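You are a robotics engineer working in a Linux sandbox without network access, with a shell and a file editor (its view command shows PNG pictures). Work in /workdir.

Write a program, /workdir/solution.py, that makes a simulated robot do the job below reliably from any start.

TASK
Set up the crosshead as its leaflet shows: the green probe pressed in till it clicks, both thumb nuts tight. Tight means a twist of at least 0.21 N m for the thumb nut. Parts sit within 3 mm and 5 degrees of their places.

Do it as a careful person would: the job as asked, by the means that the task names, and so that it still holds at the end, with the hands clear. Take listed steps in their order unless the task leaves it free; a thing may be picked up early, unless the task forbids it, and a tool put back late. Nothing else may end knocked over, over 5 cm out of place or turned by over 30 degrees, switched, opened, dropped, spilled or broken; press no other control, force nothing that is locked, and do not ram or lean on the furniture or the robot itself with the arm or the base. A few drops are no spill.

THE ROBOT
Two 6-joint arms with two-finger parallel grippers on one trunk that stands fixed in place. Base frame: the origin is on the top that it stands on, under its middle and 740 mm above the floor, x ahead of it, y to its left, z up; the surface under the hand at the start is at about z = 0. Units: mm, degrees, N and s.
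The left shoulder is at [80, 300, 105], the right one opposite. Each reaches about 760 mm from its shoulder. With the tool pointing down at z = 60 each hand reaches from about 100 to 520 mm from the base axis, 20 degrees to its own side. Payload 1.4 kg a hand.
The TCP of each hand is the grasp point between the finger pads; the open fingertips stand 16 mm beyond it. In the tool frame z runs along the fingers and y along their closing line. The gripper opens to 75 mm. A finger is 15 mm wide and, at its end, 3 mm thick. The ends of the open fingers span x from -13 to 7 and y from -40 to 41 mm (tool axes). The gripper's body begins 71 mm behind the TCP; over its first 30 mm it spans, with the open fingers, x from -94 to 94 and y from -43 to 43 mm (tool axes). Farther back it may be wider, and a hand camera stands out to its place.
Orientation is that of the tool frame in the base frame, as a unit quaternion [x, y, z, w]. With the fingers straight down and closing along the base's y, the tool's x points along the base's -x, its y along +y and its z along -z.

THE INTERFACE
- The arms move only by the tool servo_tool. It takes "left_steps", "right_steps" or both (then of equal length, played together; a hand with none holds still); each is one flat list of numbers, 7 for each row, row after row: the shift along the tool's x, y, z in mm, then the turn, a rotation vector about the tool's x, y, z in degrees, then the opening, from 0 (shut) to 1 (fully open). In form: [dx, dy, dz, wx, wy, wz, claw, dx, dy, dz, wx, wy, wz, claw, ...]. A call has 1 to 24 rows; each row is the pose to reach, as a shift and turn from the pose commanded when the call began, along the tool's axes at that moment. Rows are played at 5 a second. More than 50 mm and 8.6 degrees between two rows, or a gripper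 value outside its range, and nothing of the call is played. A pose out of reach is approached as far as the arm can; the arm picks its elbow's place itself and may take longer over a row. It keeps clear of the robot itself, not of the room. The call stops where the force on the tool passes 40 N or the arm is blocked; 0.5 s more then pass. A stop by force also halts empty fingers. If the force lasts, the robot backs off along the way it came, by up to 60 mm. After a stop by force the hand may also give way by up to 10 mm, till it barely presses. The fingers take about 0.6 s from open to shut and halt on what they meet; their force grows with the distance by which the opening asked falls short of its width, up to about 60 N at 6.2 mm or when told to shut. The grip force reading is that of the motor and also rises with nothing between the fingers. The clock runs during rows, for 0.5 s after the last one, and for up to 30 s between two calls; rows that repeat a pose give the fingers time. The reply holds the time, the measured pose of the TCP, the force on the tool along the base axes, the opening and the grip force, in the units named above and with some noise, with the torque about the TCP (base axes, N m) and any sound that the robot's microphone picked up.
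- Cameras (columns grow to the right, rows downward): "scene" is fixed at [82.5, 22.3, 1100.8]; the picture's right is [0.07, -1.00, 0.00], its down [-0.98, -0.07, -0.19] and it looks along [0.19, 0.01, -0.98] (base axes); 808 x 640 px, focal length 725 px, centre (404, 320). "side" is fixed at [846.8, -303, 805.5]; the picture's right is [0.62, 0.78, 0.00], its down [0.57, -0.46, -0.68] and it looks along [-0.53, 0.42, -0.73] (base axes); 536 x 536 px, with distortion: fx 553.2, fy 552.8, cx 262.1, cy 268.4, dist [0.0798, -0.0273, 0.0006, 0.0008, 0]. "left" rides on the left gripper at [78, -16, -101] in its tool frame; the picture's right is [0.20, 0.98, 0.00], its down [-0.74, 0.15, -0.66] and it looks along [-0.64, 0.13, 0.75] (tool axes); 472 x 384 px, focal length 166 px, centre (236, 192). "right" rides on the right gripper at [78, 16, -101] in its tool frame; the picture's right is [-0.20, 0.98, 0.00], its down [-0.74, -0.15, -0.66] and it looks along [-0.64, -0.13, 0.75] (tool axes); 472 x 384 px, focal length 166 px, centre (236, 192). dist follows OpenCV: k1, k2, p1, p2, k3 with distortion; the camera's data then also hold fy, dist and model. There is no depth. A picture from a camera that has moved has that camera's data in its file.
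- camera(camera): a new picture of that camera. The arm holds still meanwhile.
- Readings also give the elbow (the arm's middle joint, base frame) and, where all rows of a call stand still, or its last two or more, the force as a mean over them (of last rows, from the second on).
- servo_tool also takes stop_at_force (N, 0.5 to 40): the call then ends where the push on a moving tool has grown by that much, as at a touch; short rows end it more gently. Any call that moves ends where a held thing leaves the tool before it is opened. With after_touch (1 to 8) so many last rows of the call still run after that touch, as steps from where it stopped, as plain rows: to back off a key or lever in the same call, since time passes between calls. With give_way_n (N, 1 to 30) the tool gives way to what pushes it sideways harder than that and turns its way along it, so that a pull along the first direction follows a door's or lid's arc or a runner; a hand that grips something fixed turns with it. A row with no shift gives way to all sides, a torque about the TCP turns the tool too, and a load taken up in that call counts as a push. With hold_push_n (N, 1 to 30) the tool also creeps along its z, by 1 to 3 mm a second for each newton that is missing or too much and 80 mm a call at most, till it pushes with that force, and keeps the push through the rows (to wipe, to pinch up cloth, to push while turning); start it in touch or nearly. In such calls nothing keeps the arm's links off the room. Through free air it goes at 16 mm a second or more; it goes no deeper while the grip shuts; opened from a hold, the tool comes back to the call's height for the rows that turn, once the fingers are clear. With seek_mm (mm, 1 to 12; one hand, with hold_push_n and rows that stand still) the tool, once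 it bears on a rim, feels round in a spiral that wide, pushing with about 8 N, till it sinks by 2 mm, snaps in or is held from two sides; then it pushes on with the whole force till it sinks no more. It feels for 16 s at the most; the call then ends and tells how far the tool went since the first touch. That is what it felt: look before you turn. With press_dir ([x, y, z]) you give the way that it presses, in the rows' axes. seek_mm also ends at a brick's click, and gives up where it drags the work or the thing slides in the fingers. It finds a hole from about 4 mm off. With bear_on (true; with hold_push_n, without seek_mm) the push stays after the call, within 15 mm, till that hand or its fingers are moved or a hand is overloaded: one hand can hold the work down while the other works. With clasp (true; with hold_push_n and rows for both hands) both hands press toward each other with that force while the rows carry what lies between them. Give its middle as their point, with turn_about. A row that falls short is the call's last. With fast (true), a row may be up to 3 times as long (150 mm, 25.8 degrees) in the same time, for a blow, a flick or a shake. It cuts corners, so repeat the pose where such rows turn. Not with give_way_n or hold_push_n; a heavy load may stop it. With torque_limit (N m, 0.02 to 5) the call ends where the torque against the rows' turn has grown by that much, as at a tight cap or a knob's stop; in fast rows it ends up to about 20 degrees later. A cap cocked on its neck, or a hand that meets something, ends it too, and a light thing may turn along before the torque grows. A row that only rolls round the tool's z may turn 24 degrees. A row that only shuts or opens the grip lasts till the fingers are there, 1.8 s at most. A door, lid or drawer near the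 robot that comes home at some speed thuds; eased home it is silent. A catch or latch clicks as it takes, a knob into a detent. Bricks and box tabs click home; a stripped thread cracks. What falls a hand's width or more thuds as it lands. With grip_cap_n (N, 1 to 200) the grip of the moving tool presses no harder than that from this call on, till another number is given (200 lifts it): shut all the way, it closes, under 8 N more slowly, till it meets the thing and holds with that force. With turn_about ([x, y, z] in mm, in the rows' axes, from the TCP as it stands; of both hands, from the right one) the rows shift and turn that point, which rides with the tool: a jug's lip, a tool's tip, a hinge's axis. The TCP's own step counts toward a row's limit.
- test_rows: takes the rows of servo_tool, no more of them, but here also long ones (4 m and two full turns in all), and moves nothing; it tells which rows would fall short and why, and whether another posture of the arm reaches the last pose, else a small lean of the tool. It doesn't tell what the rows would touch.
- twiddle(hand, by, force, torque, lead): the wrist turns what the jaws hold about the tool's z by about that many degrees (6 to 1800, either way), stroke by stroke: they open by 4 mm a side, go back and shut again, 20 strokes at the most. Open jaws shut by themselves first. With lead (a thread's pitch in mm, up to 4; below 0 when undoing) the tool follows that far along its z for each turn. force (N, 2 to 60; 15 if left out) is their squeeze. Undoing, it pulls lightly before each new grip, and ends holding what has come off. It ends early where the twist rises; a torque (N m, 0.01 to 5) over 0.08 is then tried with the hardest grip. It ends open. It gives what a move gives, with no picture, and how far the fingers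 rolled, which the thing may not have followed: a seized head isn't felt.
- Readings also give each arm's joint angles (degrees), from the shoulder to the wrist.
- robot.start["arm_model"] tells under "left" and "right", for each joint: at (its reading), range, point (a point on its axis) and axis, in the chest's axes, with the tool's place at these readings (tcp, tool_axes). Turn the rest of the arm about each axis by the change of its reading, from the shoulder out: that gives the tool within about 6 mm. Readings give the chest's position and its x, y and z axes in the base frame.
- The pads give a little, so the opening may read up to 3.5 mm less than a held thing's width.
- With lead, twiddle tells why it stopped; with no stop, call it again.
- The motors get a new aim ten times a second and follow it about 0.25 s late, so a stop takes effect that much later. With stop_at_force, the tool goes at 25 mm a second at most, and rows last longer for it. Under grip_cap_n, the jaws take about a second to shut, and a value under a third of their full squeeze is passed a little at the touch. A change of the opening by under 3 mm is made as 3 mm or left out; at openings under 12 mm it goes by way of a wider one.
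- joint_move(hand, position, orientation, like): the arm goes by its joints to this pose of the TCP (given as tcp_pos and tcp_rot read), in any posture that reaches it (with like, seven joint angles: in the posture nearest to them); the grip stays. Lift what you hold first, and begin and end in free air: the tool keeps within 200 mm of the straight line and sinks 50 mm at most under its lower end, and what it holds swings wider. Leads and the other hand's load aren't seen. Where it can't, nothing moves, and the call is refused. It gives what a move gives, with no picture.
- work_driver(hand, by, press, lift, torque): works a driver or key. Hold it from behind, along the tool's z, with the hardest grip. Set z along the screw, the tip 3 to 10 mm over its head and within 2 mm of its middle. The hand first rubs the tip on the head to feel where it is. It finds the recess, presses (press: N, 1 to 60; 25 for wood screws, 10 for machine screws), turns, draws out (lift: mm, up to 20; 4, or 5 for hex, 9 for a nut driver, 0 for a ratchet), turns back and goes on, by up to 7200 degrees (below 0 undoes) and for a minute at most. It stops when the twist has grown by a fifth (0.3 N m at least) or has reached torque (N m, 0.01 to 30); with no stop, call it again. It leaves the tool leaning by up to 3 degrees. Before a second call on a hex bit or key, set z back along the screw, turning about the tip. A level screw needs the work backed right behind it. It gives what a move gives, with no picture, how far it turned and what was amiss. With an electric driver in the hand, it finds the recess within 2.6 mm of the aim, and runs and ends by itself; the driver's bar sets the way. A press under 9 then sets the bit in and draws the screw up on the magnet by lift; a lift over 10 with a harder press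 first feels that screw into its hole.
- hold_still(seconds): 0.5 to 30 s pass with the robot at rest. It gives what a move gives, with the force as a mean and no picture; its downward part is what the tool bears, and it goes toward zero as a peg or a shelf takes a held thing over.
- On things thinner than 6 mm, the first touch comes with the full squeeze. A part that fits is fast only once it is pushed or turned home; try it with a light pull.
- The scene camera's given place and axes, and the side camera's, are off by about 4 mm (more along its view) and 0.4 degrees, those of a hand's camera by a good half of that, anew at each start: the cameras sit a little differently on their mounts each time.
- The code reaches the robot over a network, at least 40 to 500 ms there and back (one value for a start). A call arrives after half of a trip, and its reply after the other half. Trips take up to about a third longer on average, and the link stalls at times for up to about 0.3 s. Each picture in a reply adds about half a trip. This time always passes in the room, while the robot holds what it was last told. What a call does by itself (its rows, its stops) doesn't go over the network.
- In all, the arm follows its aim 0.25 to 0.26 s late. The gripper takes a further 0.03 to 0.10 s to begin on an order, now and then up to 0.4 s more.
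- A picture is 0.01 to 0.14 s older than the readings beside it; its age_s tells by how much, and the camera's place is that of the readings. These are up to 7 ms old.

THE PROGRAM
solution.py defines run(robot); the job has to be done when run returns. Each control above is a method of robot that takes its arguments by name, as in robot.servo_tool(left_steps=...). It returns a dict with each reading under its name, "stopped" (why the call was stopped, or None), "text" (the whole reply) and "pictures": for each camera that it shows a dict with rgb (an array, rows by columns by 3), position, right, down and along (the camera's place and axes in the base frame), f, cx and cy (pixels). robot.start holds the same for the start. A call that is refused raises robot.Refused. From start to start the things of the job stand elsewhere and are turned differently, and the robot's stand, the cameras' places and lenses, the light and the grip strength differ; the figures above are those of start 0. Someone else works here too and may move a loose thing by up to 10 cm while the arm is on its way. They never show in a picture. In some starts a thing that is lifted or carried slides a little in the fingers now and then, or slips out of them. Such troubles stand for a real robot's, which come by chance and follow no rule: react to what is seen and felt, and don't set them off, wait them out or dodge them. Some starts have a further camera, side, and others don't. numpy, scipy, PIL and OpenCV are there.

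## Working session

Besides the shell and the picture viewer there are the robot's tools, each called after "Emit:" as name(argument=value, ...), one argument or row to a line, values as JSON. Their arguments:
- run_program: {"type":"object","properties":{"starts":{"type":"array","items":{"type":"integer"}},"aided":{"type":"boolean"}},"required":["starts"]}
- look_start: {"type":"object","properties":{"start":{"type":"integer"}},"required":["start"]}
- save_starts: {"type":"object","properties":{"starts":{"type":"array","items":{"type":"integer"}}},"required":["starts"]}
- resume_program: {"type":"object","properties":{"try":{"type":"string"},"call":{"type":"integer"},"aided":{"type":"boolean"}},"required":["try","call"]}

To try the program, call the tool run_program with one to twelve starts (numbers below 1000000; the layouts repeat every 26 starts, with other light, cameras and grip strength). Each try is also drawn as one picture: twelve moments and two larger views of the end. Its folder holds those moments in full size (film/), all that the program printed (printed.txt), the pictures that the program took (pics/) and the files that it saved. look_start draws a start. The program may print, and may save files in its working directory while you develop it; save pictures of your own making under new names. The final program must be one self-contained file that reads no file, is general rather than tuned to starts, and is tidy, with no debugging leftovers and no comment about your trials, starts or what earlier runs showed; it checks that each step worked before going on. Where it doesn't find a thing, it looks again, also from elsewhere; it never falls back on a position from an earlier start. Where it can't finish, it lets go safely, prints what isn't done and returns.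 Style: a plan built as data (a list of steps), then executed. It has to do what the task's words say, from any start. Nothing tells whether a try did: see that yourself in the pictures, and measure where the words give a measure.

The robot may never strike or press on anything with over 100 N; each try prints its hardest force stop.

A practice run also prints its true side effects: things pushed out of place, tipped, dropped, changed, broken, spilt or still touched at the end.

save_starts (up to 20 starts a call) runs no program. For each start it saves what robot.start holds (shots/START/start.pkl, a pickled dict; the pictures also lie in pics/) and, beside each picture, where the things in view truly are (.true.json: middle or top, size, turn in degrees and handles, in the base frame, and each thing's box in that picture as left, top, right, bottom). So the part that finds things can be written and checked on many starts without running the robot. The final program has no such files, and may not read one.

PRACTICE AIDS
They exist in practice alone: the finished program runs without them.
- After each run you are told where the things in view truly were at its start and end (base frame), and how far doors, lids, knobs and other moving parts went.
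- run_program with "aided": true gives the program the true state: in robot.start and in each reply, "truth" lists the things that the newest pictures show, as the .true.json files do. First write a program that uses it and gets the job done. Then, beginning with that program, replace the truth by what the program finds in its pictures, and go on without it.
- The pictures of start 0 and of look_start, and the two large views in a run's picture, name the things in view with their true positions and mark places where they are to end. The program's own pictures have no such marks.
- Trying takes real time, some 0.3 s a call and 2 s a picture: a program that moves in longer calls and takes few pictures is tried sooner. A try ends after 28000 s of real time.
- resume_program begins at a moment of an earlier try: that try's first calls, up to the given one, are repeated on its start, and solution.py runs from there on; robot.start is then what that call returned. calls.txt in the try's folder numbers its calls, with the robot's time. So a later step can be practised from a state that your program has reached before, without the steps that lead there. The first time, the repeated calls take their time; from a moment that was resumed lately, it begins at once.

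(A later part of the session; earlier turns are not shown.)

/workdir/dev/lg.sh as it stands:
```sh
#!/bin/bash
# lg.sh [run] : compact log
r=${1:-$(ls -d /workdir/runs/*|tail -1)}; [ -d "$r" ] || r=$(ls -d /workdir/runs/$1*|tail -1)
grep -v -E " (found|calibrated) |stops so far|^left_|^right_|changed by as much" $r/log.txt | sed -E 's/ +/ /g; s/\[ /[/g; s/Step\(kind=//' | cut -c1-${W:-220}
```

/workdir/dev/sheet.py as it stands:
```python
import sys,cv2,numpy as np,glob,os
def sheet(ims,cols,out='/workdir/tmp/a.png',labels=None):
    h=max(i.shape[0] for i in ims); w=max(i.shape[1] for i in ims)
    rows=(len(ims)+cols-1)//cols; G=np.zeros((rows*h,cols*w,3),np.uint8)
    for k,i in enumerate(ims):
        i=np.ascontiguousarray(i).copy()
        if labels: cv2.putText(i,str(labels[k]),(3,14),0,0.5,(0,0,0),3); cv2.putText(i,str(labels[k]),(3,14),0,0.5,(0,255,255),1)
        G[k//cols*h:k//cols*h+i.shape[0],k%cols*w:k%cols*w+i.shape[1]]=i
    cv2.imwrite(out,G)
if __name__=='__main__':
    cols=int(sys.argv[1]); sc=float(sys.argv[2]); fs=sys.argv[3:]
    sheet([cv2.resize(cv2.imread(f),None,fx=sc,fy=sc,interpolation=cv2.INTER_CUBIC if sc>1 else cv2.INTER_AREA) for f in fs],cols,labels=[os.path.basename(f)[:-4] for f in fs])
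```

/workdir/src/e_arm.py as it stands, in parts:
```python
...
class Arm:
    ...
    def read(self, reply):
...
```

View /workdir/runs/026_start0/film.png

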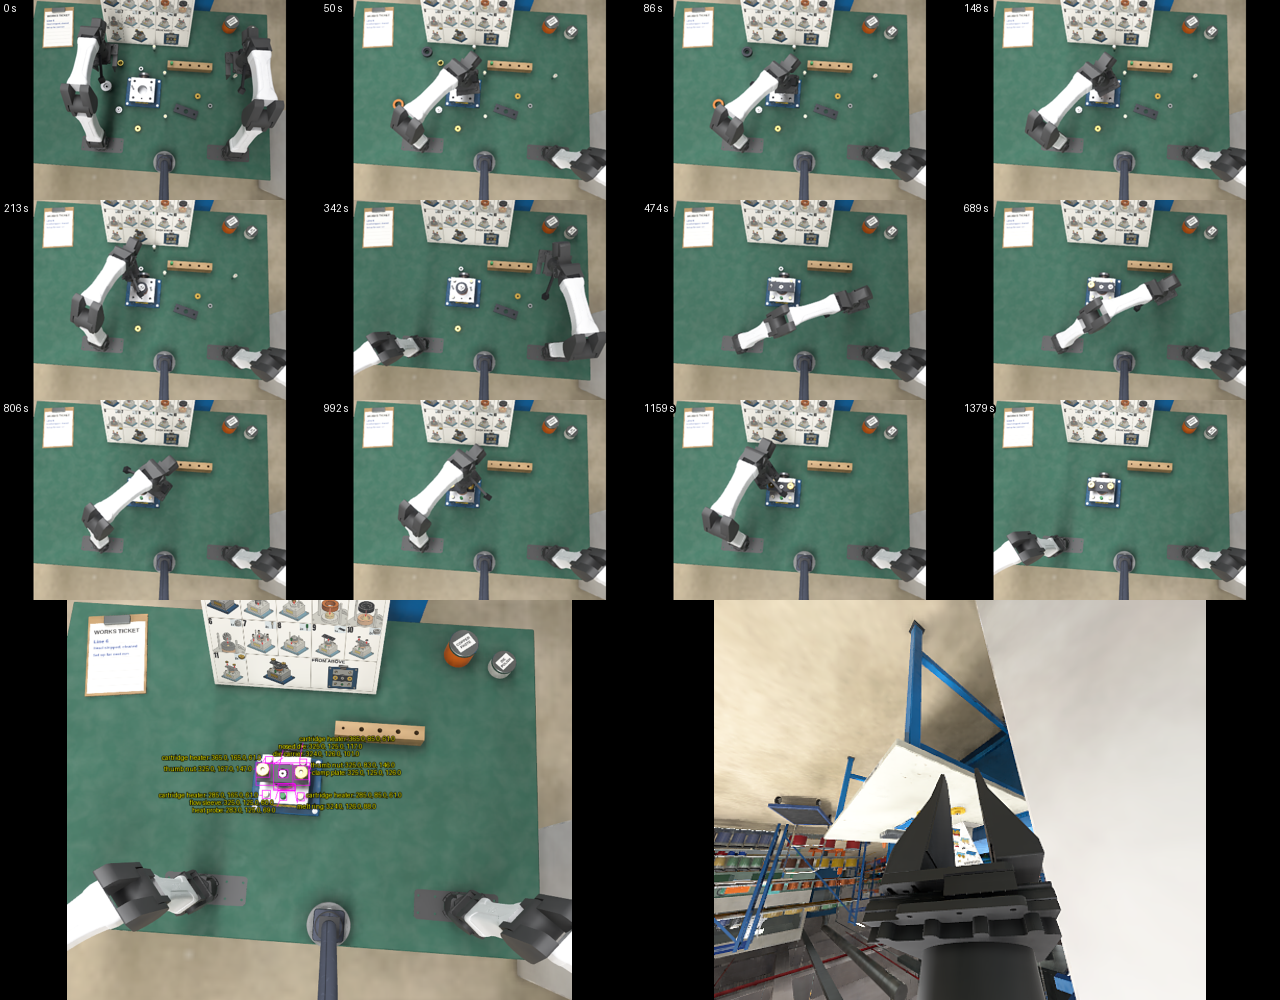

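```bash
cd /workdir && cat > dev/tw.py <<'E'
import sys,re,numpy as np
L=open(f'/workdir/runs/{sys.argv[1]}/log.txt').read().split('\n')
cur=[]
def flush():
    global cur
    if cur:
        a=np.array(cur); print('   hold n=%d turned %.0f width %.1f-%.1f load %.2f..%.2f reading %.2f..%.2f last gave %.2f'%(len(a),a[:,0].sum(),a[0,1],a[-1,1],a[:3,2].mean(),a[-3:,2].mean(),a[:3,3].mean(),a[-3:,3].mean(),a[-1,0]))
    cur=[]
for l in L:
    w=l.replace('[',' ').replace(']',' ').split()
    if len(w)<3: continue
    if w[2]=='twist': cur.append((float(w[4]),float(w[5]),-float(w[11]),float(w[14])))
    elif w[2]=='snug':
        flush()
        if float(w[4])>0.16: print(w[0],'snug',w[3],w[4],w[7],end='')
    elif w[2] in('strokes','TROUBLE') or (w[2]=='TRUTH' and int(w[0])>500): flush(); print(l[:100])
flush()
E
python dev/tw.py 026_start0; echo; python dev/tw.py 026_start3 | head -60
```

```text
469 t576 strokes left 0.00 52.68 -107.32
525 t680 TRUTH thumb nut [325. 167. 148.] 0
536 t694 TRUTH thumb nut [ 322. -143.   21.] 1
538 t697 TRUTH thumb nut [324.  84. 169.] 0
540 t699 TRUTH thumb nut [324.  85. 161.] 0
545 t703 TRUTH thumb nut [326.  86. 157.] 1
551 t708 TRUTH thumb nut [325.  83. 154.] 0
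555 t712 strokes left 5.00 40.19 -119.81
611 t817 TRUTH thumb nut [325.  83. 148.] 0
611 t817 strokes left 5.00 40.19 -119.81
638 snug -49.81 0.20 0.18   hold n=25 turned 26 width 27.1-27.1 load 0.26..0.38 reading 0.16..0.24 last gave 0.72
671 snug 10.19 0.35 0.26   hold n=25 turned 19 width 28.8-28.8 load 0.36..0.38 reading 0.26..0.26 last gave 0.68
704 snug 10.19 0.33 0.18   hold n=25 turned 19 width 27.3-27.1 load 0.23..0.42 reading 0.12..0.26 last gave 0.57
737 snug 10.19 0.54 0.29   hold n=25 turned 28 width 28.8-27.1 load 0.38..0.39 reading 0.22..0.25 last gave 0.61
770 snug 10.19 0.29 0.23   hold n=25 turned 14 width 28.6-28.8 load 0.41..0.44 reading 0.34..0.32 last gave 0.45
805 snug 10.19 0.22 0.17   hold n=13 turned 5 width 27.5-27.3 load 0.44..0.46 reading 0.38..0.32 last gave 0.35
826 t1047 strokes left 0.00 52.68 -107.32
835 snug -37.32 0.46 0.39   hold n=25 turned 21 width 27.3-27.1 load 0.39..0.43 reading 0.20..0.22 last gave 0.69
869 snug 22.68 0.44 0.27   hold n=25 turned 17 width 28.8-28.8 load 0.39..0.45 reading 0.21..0.24 last gave 0.52
903 snug -7.32 0.48 0.31   hold n=25 turned 15 width 27.1-27.1 load 0.43..0.48 reading 0.24..0.23 last gave 0.54
936 snug 22.68 0.57 0.50   hold n=25 turned 14 width 28.8-28.8 load 0.44..0.48 reading 0.23..0.26 last gave 0.51
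971 t1200 TROUBLE the hand slid off the nut
977 t1210 strokes left 0.00 52.68 -107.32
985 snug 22.68 0.27 0.06   hold n=25 turned 12 width 27.9-27.7 load 0.46..0.47 reading 0.25..0.25 last gave 0.46
1018 snug 22.68 0.41 0.24   hold n=25 turned 19 width 27.3-26.8 load 0.20..0.48 reading 0.09..0.36 last gave 0.60
1052 snug 22.68 0.43 0.24   hold n=25 turned 26 width 28.8-27.1 load 0.43..0.23 reading 0.24..0.07 last gave 1.24
1085 snug 22.68 0.44 0.22   hold n=13 turned 6 width 28.8-28.8 load 0.46..0.50 reading 0.27..0.27 last gave 0.27
1106 t1349 strokes left 5.00 40.19 -119.81
1113 snug 10.19 0.18 0.031114 snug -19.81 0.41 0.18   hold n=3 turned 1 width 27.9-27.9 load 0.50..0.50 reading 0.42..0.42 last gave 0.08

479 t579 strokes left 5.00 45.11 -114.89
536 t691 TRUTH thumb nut [325. 117. 148.] 0
551 t715 TRUTH thumb nut [ 599. -229.   24.] 1
553 t720 TRUTH thumb nut [323.  32. 166.] 1
555 t721 TRUTH thumb nut [324.  32. 160.] 1
563 t728 TRUTH thumb nut [323.  36. 157.] 1
572 t736 TRUTH thumb nut [325.  33. 154.] 0
576 t739 strokes left 15.00 24.31 -110.69
644 t872 TRUTH thumb nut [325.  33. 148.] 0
644 t872 strokes left 15.00 24.31 -110.69
670 snug -95.69 0.19 0.11671 snug -110.69 0.23 0.15   hold n=25 turned 40 width 29.0-29.0 load 0.19..0.30 reading 0.09..0.24 last gave 1.22
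705 snug -5.69 0.48 0.37   hold n=25 turned 19 width 29.0-29.0 load 0.38..0.38 reading 0.23..0.18 last gave 1.06
738 snug -5.69 0.19 0.12739 snug -35.69 0.38 0.39   hold n=25 turned 20 width 26.9-26.9 load 0.33..0.40 reading 0.19..0.24 last gave 0.82
773 snug -5.69 0.44 0.33   hold n=25 turned 31 width 28.7-26.9 load 0.33..0.42 reading 0.23..0.33 last gave 0.64
807 t1046 TROUBLE the hand slid off the nut
813 t1056 strokes left 15.00 24.31 -110.69
822 t1077 TROUBLE the hand slid off the nut
828 t1087 strokes left 15.00 24.31 -110.69
837 t1107 TROUBLE the hand slid off the nut
843 t1117 strokes left 15.00 24.31 -110.69
852 snug -35.69 0.29 0.17   hold n=25 turned 14 width 28.0-27.3 load 0.43..0.46 reading 0.28..0.33 last gave 0.51
885 snug -5.69 0.32 0.15   hold n=25 turned 17 width 26.9-26.9 load 0.29..0.45 reading 0.13..0.28 last gave 0.32
918 snug -5.69 0.55 0.28   hold n=25 turned 27 width 28.7-26.9 load 0.23..0.44 reading 0.11..0.30 last gave 0.54
952 snug -5.69 0.27 0.23   hold n=25 turned 18 width 28.7-29.0 load 0.43..0.34 reading 0.31..0.18 last gave 1.13
985 snug -5.69 0.19 0.07986 snug -35.69 0.31 0.19   hold n=25 turned 15 width 28.0-28.0 load 0.41..0.44 reading 0.31..0.33 last gave 0.54
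1019 snug -5.69 0.21 0.121020 snug -35.69 0.34 0.29   hold n=22 turned 13 width 26.9-26.9 load 0.38..0.50 reading 0.28..0.48 last gave 0.10
1049 t1336 strokes left 5.00 45.11 -114.89
1056 snug 15.11 0.26 0.02   hold n=25 turned 53 width 28.7-28.7 load 0.18..0.17 reading 0.11..0.04 last gave 2.35
1089 snug 15.11 0.31 0.11   hold n=25 turned 55 width 28.7-26.9 load 0.21..0.23 reading 0.03..0.09 last gave 1.84
1122 snug 15.11 0.32 0.10   hold n=25 turned 59 width 28.7-28.7 load 0.14..0.15 reading 0.05..0.04 last gave 2.27
1156 snug 15.11 0.35 0.08   hold n=25 turned 33 width 29.0-29.0 load 0.13..0.37 reading 0.03..0.20 last gave 0.99
1189 snug 15.11 0.51 0.32   hold n=25 turned 34 width 29.0-28.7 load 0.29..0.26 reading 0.14..0.18 last gave 1.98
1222 snug 15.11 0.53 0.35   hold n=25 turned 38 width 29.0-26.9 load 0.29..0.39 reading 0.18..0.22 last gave 0.92
1256 snug -14.89 0.31 0.14   hold n=25 turned 20 width 27.3-27.3 load 0.38..0.41 reading 0.26..0.23 last gave 0.77
1289 snug 15.11 0.48 0.36   hold n=25 turned 30 width 29.0-27.3 load 0.31..0.43 reading 0.19..0.35 last gave 0.60
1323 snug -14.89 0.25 0.10   hold n=25 turned 16 width 28.7-28.7 load 0.41..0.43 reading 0.33..0.33 last gave 0.68
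1356 snug 15.11 0.19 0.171357 snug -14.89 0.44 0.29   hold n=25 turned 15 width 26.9-26.9 load 0.35..0.47 reading 0.23..0.35 last gave 0.39
1390 snug 15.11 0.42 0.26   hold n=23 turned 22 width 28.3-27.3 load 0.12..0.48 reading 0.05..0.32 last gave 0.26
1420 t1715 strokes left 15.00 24.31 -110.69
1428 t1728 TROUBLE the hand slid off the nut
1434 t1739 strokes left 15.00 24.31 -110.69
1445 snug -35.69 0.21 0.081446 snug -65.69 0.41 0.20   hold n=25 turned 32 width 28.7-27.3 load 0.44..0.33 reading 0.30..0.12 last gave 0.60
1483 snug -65.69 0.46 0.35   hold n=23 turned 32 width 28.7-27.3 load 0.42..0.48 reading 0.28..0.44 last gave 0.11
```

```bash
cd /workdir && sed -n 1,25p dev/t15.py; cat dev/lib.py; W=200 dev/lg.sh 026_start5 | sed -n 1,45p | grep -v swept; W=200 dev/lg.sh 026_start4 | awk '$1>=45 && $1<=101' | grep -v swept; grep -E "found|STATE" runs/026_start2/log.txt | tail -12
```

```text
from lib import *
import sys,types
def load(path):
    class R: start=start(0)
    class U(pickle.Unpickler):
        def find_class(s,m,n): return globals()[n] if n in globals() and 'numpy' not in m else super().find_class(m,n)
        def persistent_load(s,k): return dict(SHAPES,BLOCK=BLOCK,RACK=RACK,POST=POST,LEAFLET=LEAFLET,robot=R,reply=R.start,table=None)[k]
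    return U(open(path,'rb')).load()[0]
def torques(ch,q):
    """gravity torque (Nm) on each joint for rough masses"""
    def U(q):
        sh,el,wr,T=ch.links(q)
        return 9.81e-3*(0.9*(T@(-30,0,-115,1))[...,2]+0.4*wr[...,2]+0.5*(el[...,2]+wr[...,2])/2+1.0*el[...,2])
    return np.stack([-(U(q+d)-U(q-d))/np.radians(.02) for d in .01*np.eye(6)],-1)
def study(arm,S,flex,lash,gain=0,show=False):
    q,seen,W=(np.array([getattr(s,k) for s in S]) for k in('q','seen','weight')); B=S[0].landmark.T; foot=pose(p=arm.chain.base); tau=torques(arm.chain,q)
    def misses(x,q=q,seen=seen,tau=tau):
        y=x[:15]*MODEL_SPREAD
        dq=y[:6]+x[15:21]*flex*tau+x[21:27]*lash*np.tanh(tau/.05)+x[27:33]*gain*(q-q.mean(0))
        o=foot@twist(y[6:12])@inverse(foot)@arm.chain.forward(q+dq)@twist([0,0,0,*y[12:]])@arm.given_mount@seen
        return untwist(inverse(o)@B)
    def err(x,keep=slice(None)): return np.r_[(W@misses(x)[...,None])[keep].ravel(),x]
    r=least_squares(err,np.zeros(33),method='lm'); m=misses(r.x)
    loo=np.array([misses(least_squares(err,r.x,method='lm',args=(np.arange(len(S))!=i,)).x)[i] for i in range(len(S))])
    print(flex,lash,gain,'cost %.0f'%(2*r.cost),'rms',m.std(0),'loo',loo.std(0),'\n   flex',r.x[15:21]*flex,'lash',r.x[21:27]*lash,'gain',r.x[27:]*gain*100)
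import glob as _g, sys as _s
_s.path.insert(0,'/workdir/dev')
for _f in sorted(_g.glob('/workdir/src/*.py')): exec(compile(open(_f).read(),_f,'exec'))
def dbg(*a): pass
def dbg_fit(*a): pass
import pickle, json, os, glob, time
from sheet import sheet
from x1 import truth, start, loadlog, loadpics
np.set_printoptions(precision=2,suppress=True,linewidth=200)
def overlay(view,items,centre=None,half=40,k=5):
    """items: (shape,T,colour)"""
    c=view.project(carry(items[0][1],UP*items[0][0].height/2)) if centre is None else centre
    M=np.array([[k,0,k*(half-c[0])],[0,k,k*(half-c[1])]],float)
    im=cv2.warpAffine((255*(np.clip(view.rgb,0,255)/255)**.75).astype(np.uint8)[:,:,::-1].copy(),M,(int(2*half*k),int(2*half*k)),flags=cv2.INTER_CUBIC)
    for sh,T,col in items:
        o=Outline(view,sh,T,[(a,b) for a,b,_ in items if b is not T])
        if len(o.points):
            for p in o.at(T)[0]@M[:,:2].T+M[:,2]: cv2.circle(im,tuple(np.round(p*4).astype(int)),5,col,-1,cv2.LINE_AA,2)
    return im
5 t13 TRUTH flow sleeve [579. 511. 20.] 0
5 t13 TRUTH brass guider [398. 458. 22.] 0
5 t13 TRUTH melt ring [483. 266. 8.] 0
5 t13 TRUTH die carrier [399. 358. 11.] 0
5 t13 TRUTH nosed die [511. 378. 13.] 0
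5 t13 TRUTH clamp plate [211. 345. 5.] 0
5 t13 TRUTH thrust collar [159. 74. 5.] 0
5 t13 TRUTH thrust collar [464. 182. 5.] 0
5 t13 TRUTH cartridge heater [173. 161. 29.] 0
5 t13 TRUTH cartridge heater [267. -211. 29.] 0
5 t13 TRUTH cartridge heater [283. -120. 29.] 0
5 t13 TRUTH cartridge heater [250. 91. 29.] 0
5 t13 TRUTH thumb nut [149. -225. 7.] 0
5 t13 TRUTH thumb nut [184. 225. 7.] 0
5 t13 TRUTH heat probe [329. 18. 45.] 0
5 t13 TRUTH die polish tin [194. -414. 18.] 0
5 t13 block [0.83 0.62 0.88 0.63] [0.00 0.99 1.00 0.97]
5 t13 rack 1.02 [280.66 -39.05] 136.00
5 t13 leaflet 1.11 [517.61 40.98] -45.00
5 t13 STATE 0 call 5
7 t22 TRUTH crosshead leaflet [568. -38. 133.] 0
7 t22 #1 locate block agree 0.94 n 173 [3.33 -30.08 -0.03 -2.6 -1.73 1.56]
9 t25 #2 locate block agree 0.91 n 245 [-6.77 4.31 -2.63 0.46 0.19 0.22]
11 t28 #3 locate block agree 0.93 n 142 [0.13 -1.37 -1.23 -0.45 -0.04 0.16]
13 t31 #4 locate block agree 0.95 n 135 [-0.41 1.31 -0.02 0.15 0.04 0.43]
15 t33 #5 locate block agree 0.85 n 245 [-2.65 0.7 -3.71 0.14 0.53 0.18]
17 t36 #6 locate block agree 0.79 n 235 [-1. -0.91 -0.07 -0.28 0.52 -0.04]
17 t36 hold sleeve (0, 0, 40) left 7.41 55.00 20.00 30.00
19 t41 #7 locate sleeve agree 0.18 n 89 [-15.18 -10. -2.39 0.04 -0.18 0. ]
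19 t41 TROUBLE the sleeve is not where it was
23 t49 hold sleeve (0, 0, 40) left 7.41 55.00 20.00 30.00
25 t57 #8 locate sleeve agree 0.21 n 89 [-11.22 -10.8 -5.48 -0.02 -0.03 0. ]
25 t57 TROUBLE the sleeve is not where it was
45 t70 #15 locate block agree 0.88 n 197 [-0.87 -0.42 -1.08 -0.32 0.15 0.22]
45 t70 #16 locate sleeve agree 0.77 n 74 [-0.39 0.88 -0.61 0.16 0.15 -0. ]
45 t70 verified sleeve 0.77 74 [-0.19 0.12 0.47]
45 t70 STATE 1 call 45
45 t70 hold guider (0, 0, 68.5) right 7.03 30.00 50.00 90.00
47 t74 TRUTH tooling clipboard [650. 305. 6.] 0
47 t74 #17 locate guider agree 0.91 n 136 [3.6 7.74 -2.66 0.21 -0.06 0.02]
47 t74 sighted guider [472.61 125.28 -2.06] [470.42 124.03 -0. ] 0.87
50 t77 #18 locate guider agree 0.89 n 134 [2.16 -0.53 -0.03 0.33 0.01 0.01]
50 t77 sighted guider [471.63 123.82 0.55] [472.17 124.18 -0. ] 0.87
57 t85 at grasp [1.29 0.24 0.3 -0.03 0.07 0.08] [2. 2.2 0.3]
58 t87 shut 28.70 49.40 [2.45 0.06 -0.22 0.18 -0.01 -0.03] [1.52 1.4 0.46]
60 t89 TRUTH brass guider [466. 113. 66.] 0
60 t89 #19 grip guider agree 0.79 n 130 [0.84 -0.76 1.17 0.04 0.02 -0. ]
62 t92 TRUTH brass guider [323. -180. 115.] 0
62 t92 #20 locate block agree 0.91 n 147 [0.19 0.09 0.09 0.07 0.13 0.29]
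62 t92 #21 locate block agree 0.91 n 147 [0.01 0.04 0.05 0.04 0.09 0.19]
62 t92 #22 grip guider agree 0.85 n 72 [0.24 0.12 -0.05 0. -0.08 -0. ]
64 t94 TRUTH brass guider [325. -181. 108.] 0
64 t94 #23 locate block agree 0.89 n 144 [0.01 0.32 -0.33 0.07 0.21 0.22]
66 t96 above 0 0 [-0.12 -0.7 1.73]
67 t98 peck [0.36 0.31 -0.71] [-0.82 0.53 -3.73 0.21 -0.39 -0.26]
68 t99 sank [-0.51 0.37 -1.24] [1.21 0.38 -3.92 -0.19 0.38 0.2 ]
69 t99 TRUTH brass guider [324. -180. 102.] 1
69 t99 #24 locate block agree 0.86 n 139 [-0.46 -0.23 -0.87 0.04 0.3 0.13]
69 t99 stopped at [-0.01 0.02 10.8 ]
69 t99 #25 grip guider agree 0.89 n 62 [0.03 -0.14 -0. -0. -0. -0. ]
69 t99 slid [-1.18 0.06 -0. ]
72 t102 above 0 0 [-0.07 -0.04 2.3 ]
73 t104 peck [0.95 -1.31 0.43] [-2.2 0.58 -4.69 0.23 -0.77 -0.36]
74 t105 sank [0.76 -0.89 -0.01] [1.3 0.03 -3.98 -0.11 0.39 0.16]
75 t105 #26 locate block agree 0.90 n 137 [-0.87 0.86 -0.82 0.09 0.34 0.25]
75 t105 stopped at [-0.27 -1.25 11.45]
75 t105 #27 grip guider agree 0.87 n 59 [-0.06 -0.06 -0. -0.01 -0.02 -0. ]
75 t105 slid [-0.43 -1.3 0.01]
78 t108 above 1.80 0 [2.19 0.21 3.68]
79 t109 peck [2.61 -1.25 -2.05] [-0.27 0.31 -2.05 0.02 -0.13 -0.03]
80 t111 sank [1.76 -0.46 -6.91] [0.13 0.25 -1.59 -0.28 0.16 -0. ]
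82 t113 sank [2.41 -1.45 -7.21] [0.14 0.48 -4.73 -0.1 0.05 -0.02]
83 t113 TRUTH brass guider [325. -176. 95.] 1
83 t113 #28 locate block agree 0.86 n 130 [-0.67 0.02 -1.04 -0.01 0.25 0.14]
84 t115 rocked [1.34 0.55 3.03]
85 t116 rocked [1.19 -0.81 3.15]
86 t117 rocked [1.65 -1.15 3.42]
87 t119 rocked [3.36 -0.07 3.55]
88 t120 STOPPED stopped in row 3 (right hand): the force on the tool passed its limit at 53 N (the readings are from after the stop); the commanded pose is now the measured one
88 t120 rocked [-0.66 -1.56 22.26]
90 t121 TRUTH brass guider [326. -169. 95.] 23
90 t121 #29 locate block agree 0.88 n 153 [-1.96 1.72 -1.88 0.07 0.48 0.53]
90 t121 stopped at [-2.88 -4.55 22.19]
90 t121 #30 grip guider agree 0.22 n 63 [-1.48 -0.64 -0.37 -0.02 0.01 -0. ]
90 t121 #31 slid guider agree 0.35 n 79 [-3.24 0.34 -8.06 -0.3 8.65 0.04]
90 t121 slid [-2.88 -4.55 10.69]
95 t127 TROUBLE the right hand was held back
97 t129 anchor [15.68 -1.64 105.58 66.48 61.6 -74.31] [-0.23 -0.29 -0.09 -0.35 -0.42 -0.23]
98 t130 anchored [15.44 -1.84 105.55 66.11 61.6 -74.31] clock: 130.2
101 t138 TROUBLE no way to take the guider
300 t396 found collar 1.03 [183.38 234.27  -0.  ]
300 t396 found nut 1.02 [399.36   8.83  -0.  ]
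301 t396 found nut 1.04 [ 386.89 -100.05   -0.  ]
301 t396 found collar 1.03 [ 351.7  -245.84    0.  ]
301 t396 found plate 1.03 [ 287.91 -127.85   -0.  ]
301 t396 found collar 1.03 [183.37 234.26  -0.  ]
301 t396 found nut 1.02 [399.39   8.82  -0.  ]
302 t396 found nut 1.04 [ 386.86 -100.06   -0.  ]
302 t396 found collar 1.03 [ 351.7  -245.85    0.  ]
302 t396 found plate 1.03 [ 287.86 -127.78   -0.  ]
302 t396 found collar 1.03 [183.36 234.26  -0.  ]
302 t396 found nut 1.02 [399.41   8.79  -0.  ]
```

```bash
cd /workdir && grep -E "found|rack" runs/026_start2/log.txt | head -16 | cut -c1-60 | paste - - - ; grep -E "found" runs/026_start5/log.txt | head -16 | cut -c1-60| paste - - -; grep -E "found" runs/026_start1/log.txt | tail -3; ls runs/026_start2/pics | head -4; ls runs/026_start5/pics | head -30 | paste -s; cd dev; python sheet.py 2 0.8 ../runs/026_start2/pics/005_scene.png ../runs/026_start5/pics/005_scene.png ../runs/026_start5/pics/019_left.png ../runs/026_start5/f007.jpg
```

```text
5 t13 rack 1.02 [467.21 -99.68] 0.00	5 t13 found carrier 1.10 [205.26 322.08  -0.  ]	5 t13 found guider 1.06 [362.68 280.94  -0.  ]
5 t13 found sleeve 1.06 [361.62 366.74  -0.  ]	5 t13 found die 1.04 [535.21 455.48   0.  ]	5 t13 found heater 1.04 [ 86.28 -63.45   0.  ]
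5 t13 found nut 1.04 [ 386.84 -100.03   -0.  ]	5 t13 found plate 1.03 [ 287.92 -127.84   -0.  ]	5 t13 found collar 1.03 [ 351.73 -245.89   -0.  ]
5 t13 found collar 1.03 [183.37 234.26  -0.  ]	5 t13 found nut 1.02 [399.37   8.85  -0.  ]	5 t13 found heater 1.01 [508.34  95.65   0.  ]
5 t13 found heater 1.01 [520.38  46.31   0.  ]	5 t13 found heater 1.01 [477.49 151.09   0.  ]	5 t13 found ring 0.73 [192.76  52.9    0.  ]
5 t13 found probe 0.61 [461.49 -12.03  22.  ]		
5 t13 found sleeve 1.08 [597.31 521.01   0.  ]	5 t13 found guider 1.06 [414.53 467.84  -0.  ]	5 t13 found carrier 1.04 [416.18 366.32  -0.  ]
5 t13 found die 1.04 [528.3  387.05   0.  ]	5 t13 found heater 1.04 [264.26 100.02   0.  ]	5 t13 found heater 1.04 [187.64 170.13  -0.  ]
5 t13 found nut 1.04 [199.25 233.37  -0.  ]	5 t13 found nut 1.03 [ 162.74 -214.97    0.  ]	5 t13 found collar 1.03 [174.19  83.41  -0.  ]
5 t13 found collar 1.03 [480.56 191.     0.  ]	5 t13 found plate 1.03 [226.99 355.23  -0.  ]	5 t13 found heater 1.02 [ 297.05 -111.06    0.  ]
5 t13 found probe 1.02 [343.28  26.34  22.  ]	5 t13 found heater 0.85 [ 280.25 -195.63   -0.  ]	5 t13 found ring 0.73 [499.41 274.51  -0.  ]
23 t49 found sleeve 1.08 [597.28 521.03   0.  ]		
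113 t181 found nut 0.93 [ 206.11 -115.98    0.  ]
113 t181 found probe 0.69 [456.76  -6.43  22.  ]
113 t181 found heater 0.67 [526.5  -47.85  -0.  ]
000_left.json
000_left.png
000_right.json
000_right.png
000_left.json	000_left.png	000_right.json	000_right.png	000_scene.json	000_scene.png	000_side.json	000_side.png	007_scene.json	007_scene.png	010_left.json	010_left.png	012_left.json	012_left.png	015_left.json	015_left.png	017_left.json	017_left.png	020_left.json	020_left.png	022_left.json	022_left.png	025_left.json	025_left.png	030_scene.json	030_scene.png	033_left.json	033_left.png	038_scene.json	038_scene.png[ WARN:0@0.009] global loadsave.cpp:275 findDecoder imread_('../runs/026_start2/pics/005_scene.png'): can't open/read file: check file path/integrity
Traceback (most recent call last):
  File "/workdir/dev/sheet.py", line 12, in <module>
    sheet([cv2.resize(cv2.imread(f),None,fx=sc,fy=sc,interpolation=cv2.INTER_CUBIC if sc>1 else cv2.INTER_AREA) for f in fs],cols,labels=[os.path.basename(f)[:-4] for f in fs])
           ~~~~~~~~~~^^^^^^^^^^^^^^^^^^^^^^^^^^^^^^^^^^^^^^^^^^^^^^^^^^^^^^^^^^^^^^^^^^^^^^^^^^^^^^^^^^^^^^^^^^
cv2.error: OpenCV(4.12.0) /io/opencv/modules/imgproc/src/resize.cpp:4208: error: (-215:Assertion failed) !ssize.empty() in function 'resize'
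```

View /workdir/tmp/a.png

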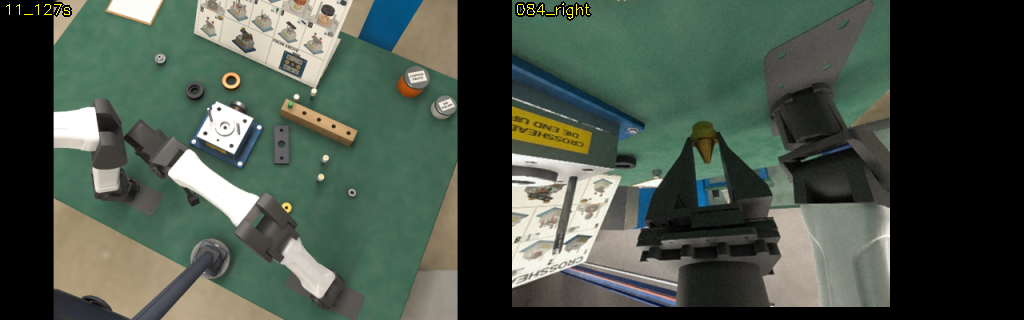

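```bash
cd /workdir/dev; ls ../runs/026_start2/pics/*scene.png | paste -s; python sheet.py 2 0.8 $(ls ../runs/026_start2/pics/*scene.png | tail -1) ../runs/026_start5/pics/007_scene.png ../runs/026_start5/pics/025_left.png ../runs/026_start5/f007.jpg; grep -E "found" ../runs/026_start1/log.txt | awk '$1==5' | cut -c1-60 | paste - - -
```

```text
../runs/026_start2/pics/000_scene.png	../runs/026_start2/pics/007_scene.png	../runs/026_start2/pics/109_scene.png	../runs/026_start2/pics/337_scene.png	../runs/026_start2/pics/338_scene.png	../runs/026_start2/pics/339_scene.png	../runs/026_start2/pics/340_scene.png
5 t14 found carrier 1.11 [402.79 274.24  -0.  ]	5 t14 found guider 1.06 [167.76 224.58  -0.  ]	5 t14 found die 1.04 [450.9  418.48   0.  ]
5 t14 found sleeve 1.04 [485.01  87.89  -0.  ]	5 t14 found collar 1.03 [ 323.58 -260.48   -0.  ]	5 t14 found collar 1.03 [205.66 -60.47  -0.  ]
5 t14 found plate 1.03 [366.02 -26.68  -0.  ]	5 t14 found heater 1.03 [ 313.54 -164.02    0.  ]	5 t14 found heater 1.02 [ 367.57 -154.73    0.  ]
5 t14 found heater 1.01 [496.98  -9.05   0.  ]	5 t14 found ring 0.93 [480.2  192.19  -0.  ]	5 t14 found nut 0.84 [ 205.8  -116.17   -0.  ]
5 t14 found heater 0.69 [526.48 -47.9   -0.  ]	5 t14 found probe 0.67 [456.77  -6.53  22.  ]	
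```

View /workdir/tmp/a.png

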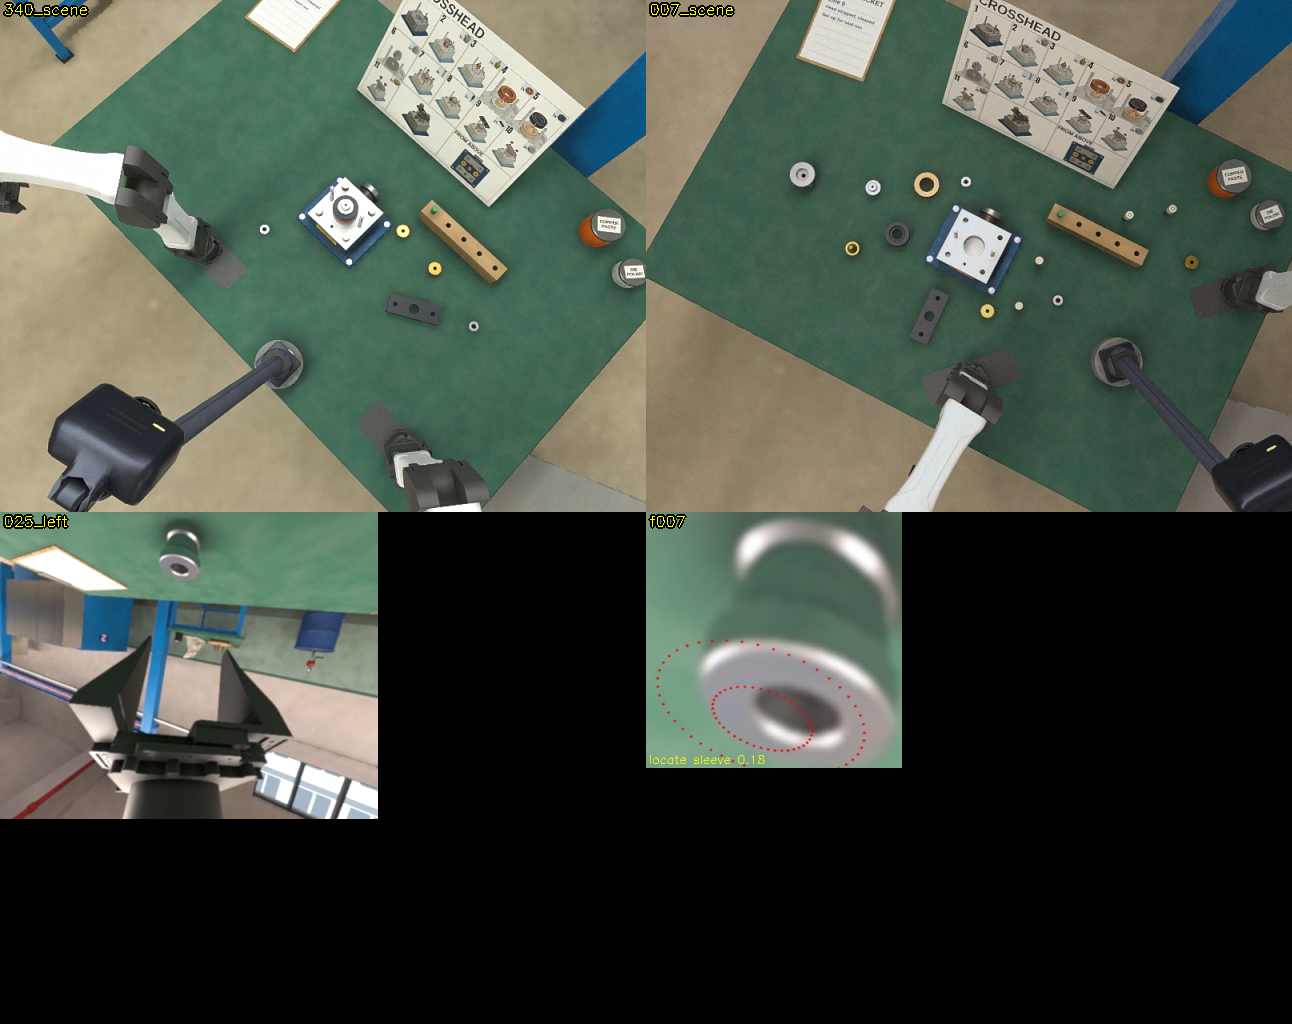

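```bash
cd /workdir/dev; cat t5.py; sed -n 1,30p x1.py; ls ../shots | sort -n | paste -s
```

```text
from lib import *
from calstudy import NAME
import sys
def covered(S):
    out=[]
    for h in ('left','right'):
        class R: start=S
        a=Arm(R,h); out.append(a.spheres(a.q,75)); sh,el,wr,_=a.chain.links(a.q); out.append([(*(sh+u*(el-sh)),48) for u in np.linspace(0,1,6)])
    return np.vstack(out)
stat={}
for s in map(int,sys.argv[1:]):
    S=start(s); P=S['pictures']['scene']; v=View(P,camera_pose(P)); t0=time.time(); maps=colour_maps(v,covered(S)); tr=[t for t in truth(s) if t['name'] in NAME]
    done={}
    for look in LOOKS:
        for sc,T in spot(v,maps,look,7):
            if sc<.45: continue
            f=fit_shape(v,SHAPES[look.kind],T,np.array([3,3,0,0,0,5 if len(look.yaws)>1 else 0]),pivot=pose(p=T[:3,3])); ag=f.agreement; sc0=sc; sc=sc*min(1,ag/.7)**.5
            c=carry(T,SHAPES[look.kind].middle); d=[norm(c[:2]-t['centre'][:2]) for t in tr]; t=tr[int(np.argmin(d))]
            k=NAME[t['name']] if min(d)<22 else 'none'
            if k==look.kind and k in done and any(norm(c-x)<40 for x in done[k]): continue
            done.setdefault(k,[]).append(c) if k==look.kind else 0; stat.setdefault((look.kind+('' if look.rest is not LYING else '_L'),k),[]).append((round(sc,2),s,ag))
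    t1=time.time()
    o=[]
    for look in (BLOCK_LOOK,RACK_LOOK,LEAFLET_LOOK):
        b=spot(v,maps,look,2); o.append(look.kind+' '+' '.join('%.2f(%d,%d,%d)'%(sc,T[0,3],T[1,3],bearing(T[:,0])) for sc,T in b[:1])+ (' next %.2f'%b[1][0] if len(b)>1 else ''))
    if o[2][8:12]<'1.1': print(s,'%.1f %.1f'%(t1-t0,time.time()-t1),*o,sep=' | ')
for k in sorted(stat):
    a=sorted(stat[k])
    if a[-1][0]>.6: print(k,len(a),' '.join('%.2f/%d(%.1f)'%x for x in (a[:6] if k[0]==k[1] else a[::-1][:5])), 'med %.2f'%a[len(a)//2][0])
from x0 import *
import glob
from sheet import sheet
np.set_printoptions(precision=2,suppress=True,linewidth=200)
def camT(P):
    R=np.array([P['right'],P['down'],P['along']],float).T; u,_,v=np.linalg.svd(R); return pose(u@v,P['position'])
def proj(P,X,T=None):
    T=camT(P) if T is None else T
    v=(np.asarray(X,float)-T[:3,3])@T[:3,:3]; x,y=v[...,0]/v[...,2],v[...,1]/v[...,2]
    if P.get('dist') is not None:
        k1,k2,p1,p2,k3=P['dist']; r=x*x+y*y; g=1+r*(k1+r*(k2+r*k3))
        x,y=x*g+2*p1*x*y+p2*(r+2*x*x),y*g+p1*(r+2*y*y)+2*p2*x*y
    return np.stack([P['cx']-.5+P['f']*x,P['cy']-.5+P.get('fy',P['f'])*y],-1)
def sample(img,uv,interp=cv2.INTER_CUBIC):
    uv=uv.astype(np.float32); return cv2.remap(img,uv[...,0],uv[...,1],interp)
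def truth(s):
    T={}
    for f in glob.glob(f'/workdir/shots/{s}/pics/*.true.json'):
        for t in json.load(open(f))['things']: T[(t['name'],tuple(t['centre']))]=t
    return list(T.values())
def start(s): return pickle.load(open(f'/workdir/shots/{s}/start.pkl','rb'))
def blockT(s):
    pr=[t for t in truth(s) if t['name']=='heat probe'][0]; R=Rz(pr['yaw']+90)
    return pose(R,np.r_[pr['centre'][:2],0]+R@[-160,140,0])
def loadlog(run):
    out=[]
    for e in pickle.load(open(f'{run}/log.pkl','rb')):
        for c,P in e['reply'].get('pictures',{}).items(): out.append(dict(P,name=c,last=e['last'],n=e['n'],cmd=e['cmd'],truth=e['reply'].get('truth')))
    return out
def loadpics(run):
0	1	2	3	4	5	6	7	8	9	10	11	12	13	14	15	16	17	18	19	20	21	22	23	24	25
```

Emit:
save_starts(
  starts=[26,27,28,29,30,31,32,33,34,35,36,37,38,39,40,41,42,43,44,45],
)

```text
shots/26: start.pkl, pics/000_scene.true.json, pics/000_right.true.json, pics/000_left.true.json, pics/000_side.true.json
shots/27: start.pkl, pics/000_scene.true.json, pics/000_right.true.json, pics/000_left.true.json, pics/000_side.true.json
shots/28: start.pkl, pics/000_scene.true.json, pics/000_right.true.json, pics/000_left.true.json, pics/000_side.true.json
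shots/29: start.pkl, pics/000_scene.true.json, pics/000_right.true.json, pics/000_left.true.json, pics/000_side.true.json
shots/30: start.pkl, pics/000_scene.true.json, pics/000_right.true.json, pics/000_left.true.json, pics/000_side.true.json
shots/31: start.pkl, pics/000_scene.true.json, pics/000_right.true.json, pics/000_left.true.json, pics/000_side.true.json
shots/32: start.pkl, pics/000_scene.true.json, pics/000_right.true.json, pics/000_left.true.json, pics/000_side.true.json
shots/33: start.pkl, pics/000_scene.true.json, pics/000_right.true.json, pics/000_left.true.json, pics/000_side.true.json
shots/34: start.pkl, pics/000_scene.true.json, pics/000_right.true.json, pics/000_left.true.json, pics/000_side.true.json
shots/35: start.pkl, pics/000_scene.true.json, pics/000_right.true.json, pics/000_left.true.json, pics/000_side.true.json
shots/36: start.pkl, pics/000_scene.true.json, pics/000_right.true.json, pics/000_left.true.json, pics/000_side.true.json
shots/37: start.pkl, pics/000_scene.true.json, pics/000_right.true.json, pics/000_left.true.json, pics/000_side.true.json
shots/38: start.pkl, pics/000_scene.true.json, pics/000_right.true.json, pics/000_left.true.json, pics/000_side.true.json
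shots/39: start.pkl, pics/000_scene.true.json, pics/000_right.true.json, pics/000_left.true.json, pics/000_side.true.json
shots/40: start.pkl, pics/000_scene.true.json, pics/000_right.true.json, pics/000_left.true.json, pics/000_side.true.json
shots/41: start.pkl, pics/000_scene.true.json, pics/000_right.true.json, pics/000_left.true.json, pics/000_side.true.json
shots/42: start.pkl, pics/000_scene.true.json, pics/000_right.true.json, pics/000_left.true.json, pics/000_side.true.json
shots/43: start.pkl, pics/000_scene.true.json, pics/000_right.true.json, pics/000_left.true.json, pics/000_side.true.json
shots/44: start.pkl, pics/000_scene.true.json, pics/000_right.true.json, pics/000_left.true.json, pics/000_side.true.json
shots/45: start.pkl, pics/000_scene.true.json, pics/000_right.true.json, pics/000_left.true.json, pics/000_side.true.json
```

Emit:
save_starts(
  starts=[46,47,48,49,50,51,52,53,54,55,56,57,58,59,60,61,62,63,64,65],
)

```text
shots/46: start.pkl, pics/000_scene.true.json, pics/000_right.true.json, pics/000_left.true.json, pics/000_side.true.json
shots/47: start.pkl, pics/000_scene.true.json, pics/000_right.true.json, pics/000_left.true.json, pics/000_side.true.json
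shots/48: start.pkl, pics/000_scene.true.json, pics/000_right.true.json, pics/000_left.true.json, pics/000_side.true.json
shots/49: start.pkl, pics/000_scene.true.json, pics/000_right.true.json, pics/000_left.true.json, pics/000_side.true.json
shots/50: start.pkl, pics/000_scene.true.json, pics/000_right.true.json, pics/000_left.true.json, pics/000_side.true.json
shots/51: start.pkl, pics/000_scene.true.json, pics/000_right.true.json, pics/000_left.true.json, pics/000_side.true.json
shots/52: start.pkl, pics/000_scene.true.json, pics/000_right.true.json, pics/000_left.true.json, pics/000_side.true.json
shots/53: start.pkl, pics/000_scene.true.json, pics/000_right.true.json, pics/000_left.true.json, pics/000_side.true.json
shots/54: start.pkl, pics/000_scene.true.json, pics/000_right.true.json, pics/000_left.true.json, pics/000_side.true.json
shots/55: start.pkl, pics/000_scene.true.json, pics/000_right.true.json, pics/000_left.true.json, pics/000_side.true.json
shots/56: start.pkl, pics/000_scene.true.json, pics/000_right.true.json, pics/000_left.true.json, pics/000_side.true.json
shots/57: start.pkl, pics/000_scene.true.json, pics/000_right.true.json, pics/000_left.true.json, pics/000_side.true.json
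shots/58: start.pkl, pics/000_scene.true.json, pics/000_right.true.json, pics/000_left.true.json, pics/000_side.true.json
shots/59: start.pkl, pics/000_scene.true.json, pics/000_right.true.json, pics/000_left.true.json, pics/000_side.true.json
shots/60: start.pkl, pics/000_scene.true.json, pics/000_right.true.json, pics/000_left.true.json, pics/000_side.true.json
shots/61: start.pkl, pics/000_scene.true.json, pics/000_right.true.json, pics/000_left.true.json, pics/000_side.true.json
shots/62: start.pkl, pics/000_scene.true.json, pics/000_right.true.json, pics/000_left.true.json, pics/000_side.true.json
shots/63: start.pkl, pics/000_scene.true.json, pics/000_right.true.json, pics/000_left.true.json, pics/000_side.true.json
shots/64: start.pkl, pics/000_scene.true.json, pics/000_right.true.json, pics/000_left.true.json, pics/000_side.true.json
shots/65: start.pkl, pics/000_scene.true.json, pics/000_right.true.json, pics/000_left.true.json, pics/000_side.true.json
```

Emit:
save_starts(
  starts=[66,67,68,69,70,71,72,73,74,75,76,77,78,79,80,81,82,83,84,85],
)

```text
shots/66: start.pkl, pics/000_scene.true.json, pics/000_right.true.json, pics/000_left.true.json, pics/000_side.true.json
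shots/67: start.pkl, pics/000_scene.true.json, pics/000_right.true.json, pics/000_left.true.json, pics/000_side.true.json
shots/68: start.pkl, pics/000_scene.true.json, pics/000_right.true.json, pics/000_left.true.json, pics/000_side.true.json
shots/69: start.pkl, pics/000_scene.true.json, pics/000_right.true.json, pics/000_left.true.json, pics/000_side.true.json
shots/70: start.pkl, pics/000_scene.true.json, pics/000_right.true.json, pics/000_left.true.json, pics/000_side.true.json
shots/71: start.pkl, pics/000_scene.true.json, pics/000_right.true.json, pics/000_left.true.json, pics/000_side.true.json
shots/72: start.pkl, pics/000_scene.true.json, pics/000_right.true.json, pics/000_left.true.json, pics/000_side.true.json
shots/73: start.pkl, pics/000_scene.true.json, pics/000_right.true.json, pics/000_left.true.json, pics/000_side.true.json
shots/74: start.pkl, pics/000_scene.true.json, pics/000_right.true.json, pics/000_left.true.json, pics/000_side.true.json
shots/75: start.pkl, pics/000_scene.true.json, pics/000_right.true.json, pics/000_left.true.json, pics/000_side.true.json
shots/76: start.pkl, pics/000_scene.true.json, pics/000_right.true.json, pics/000_left.true.json, pics/000_side.true.json
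shots/77: start.pkl, pics/000_scene.true.json, pics/000_right.true.json, pics/000_left.true.json, pics/000_side.true.json
shots/78: start.pkl, pics/000_scene.true.json, pics/000_right.true.json, pics/000_left.true.json, pics/000_side.true.json
shots/79: start.pkl, pics/000_scene.true.json, pics/000_right.true.json, pics/000_left.true.json, pics/000_side.true.json
shots/80: start.pkl, pics/000_scene.true.json, pics/000_right.true.json, pics/000_left.true.json, pics/000_side.true.json
shots/81: start.pkl, pics/000_scene.true.json, pics/000_right.true.json, pics/000_left.true.json, pics/000_side.true.json
shots/82: start.pkl, pics/000_scene.true.json, pics/000_right.true.json, pics/000_left.true.json, pics/000_side.true.json
shots/83: start.pkl, pics/000_scene.true.json, pics/000_right.true.json, pics/000_left.true.json, pics/000_side.true.json
shots/84: start.pkl, pics/000_scene.true.json, pics/000_right.true.json, pics/000_left.true.json, pics/000_side.true.json
shots/85: start.pkl, pics/000_scene.true.json, pics/000_right.true.json, pics/000_left.true.json, pics/000_side.true.json
```

Emit:
save_starts(
  starts=[86,87,88,89,90,91,92,93,94,95,96,97,98,99,100,101,102,103],
)

```text
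shots/86: start.pkl, pics/000_scene.true.json, pics/000_right.true.json, pics/000_left.true.json, pics/000_side.true.json
shots/87: start.pkl, pics/000_scene.true.json, pics/000_right.true.json, pics/000_left.true.json, pics/000_side.true.json
shots/88: start.pkl, pics/000_scene.true.json, pics/000_right.true.json, pics/000_left.true.json, pics/000_side.true.json
shots/89: start.pkl, pics/000_scene.true.json, pics/000_right.true.json, pics/000_left.true.json, pics/000_side.true.json
shots/90: start.pkl, pics/000_scene.true.json, pics/000_right.true.json, pics/000_left.true.json, pics/000_side.true.json
shots/91: start.pkl, pics/000_scene.true.json, pics/000_right.true.json, pics/000_left.true.json, pics/000_side.true.json
shots/92: start.pkl, pics/000_scene.true.json, pics/000_right.true.json, pics/000_left.true.json, pics/000_side.true.json
shots/93: start.pkl, pics/000_scene.true.json, pics/000_right.true.json, pics/000_left.true.json, pics/000_side.true.json
shots/94: start.pkl, pics/000_scene.true.json, pics/000_right.true.json, pics/000_left.true.json, pics/000_side.true.json
shots/95: start.pkl, pics/000_scene.true.json, pics/000_right.true.json, pics/000_left.true.json, pics/000_side.true.json
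shots/96: start.pkl, pics/000_scene.true.json, pics/000_right.true.json, pics/000_left.true.json, pics/000_side.true.json
shots/97: start.pkl, pics/000_scene.true.json, pics/000_right.true.json, pics/000_left.true.json, pics/000_side.true.json
shots/98: start.pkl, pics/000_scene.true.json, pics/000_right.true.json, pics/000_left.true.json, pics/000_side.true.json
shots/99: start.pkl, pics/000_scene.true.json, pics/000_right.true.json, pics/000_left.true.json, pics/000_side.true.json
shots/100: start.pkl, pics/000_scene.true.json, pics/000_right.true.json, pics/000_left.true.json, pics/000_side.true.json
shots/101: start.pkl, pics/000_scene.true.json, pics/000_right.true.json, pics/000_left.true.json, pics/000_side.true.json
shots/102: start.pkl, pics/000_scene.true.json, pics/000_right.true.json, pics/000_left.true.json, pics/000_side.true.json
shots/103: start.pkl, pics/000_scene.true.json, pics/000_right.true.json, pics/000_left.true.json, pics/000_side.true.json
```

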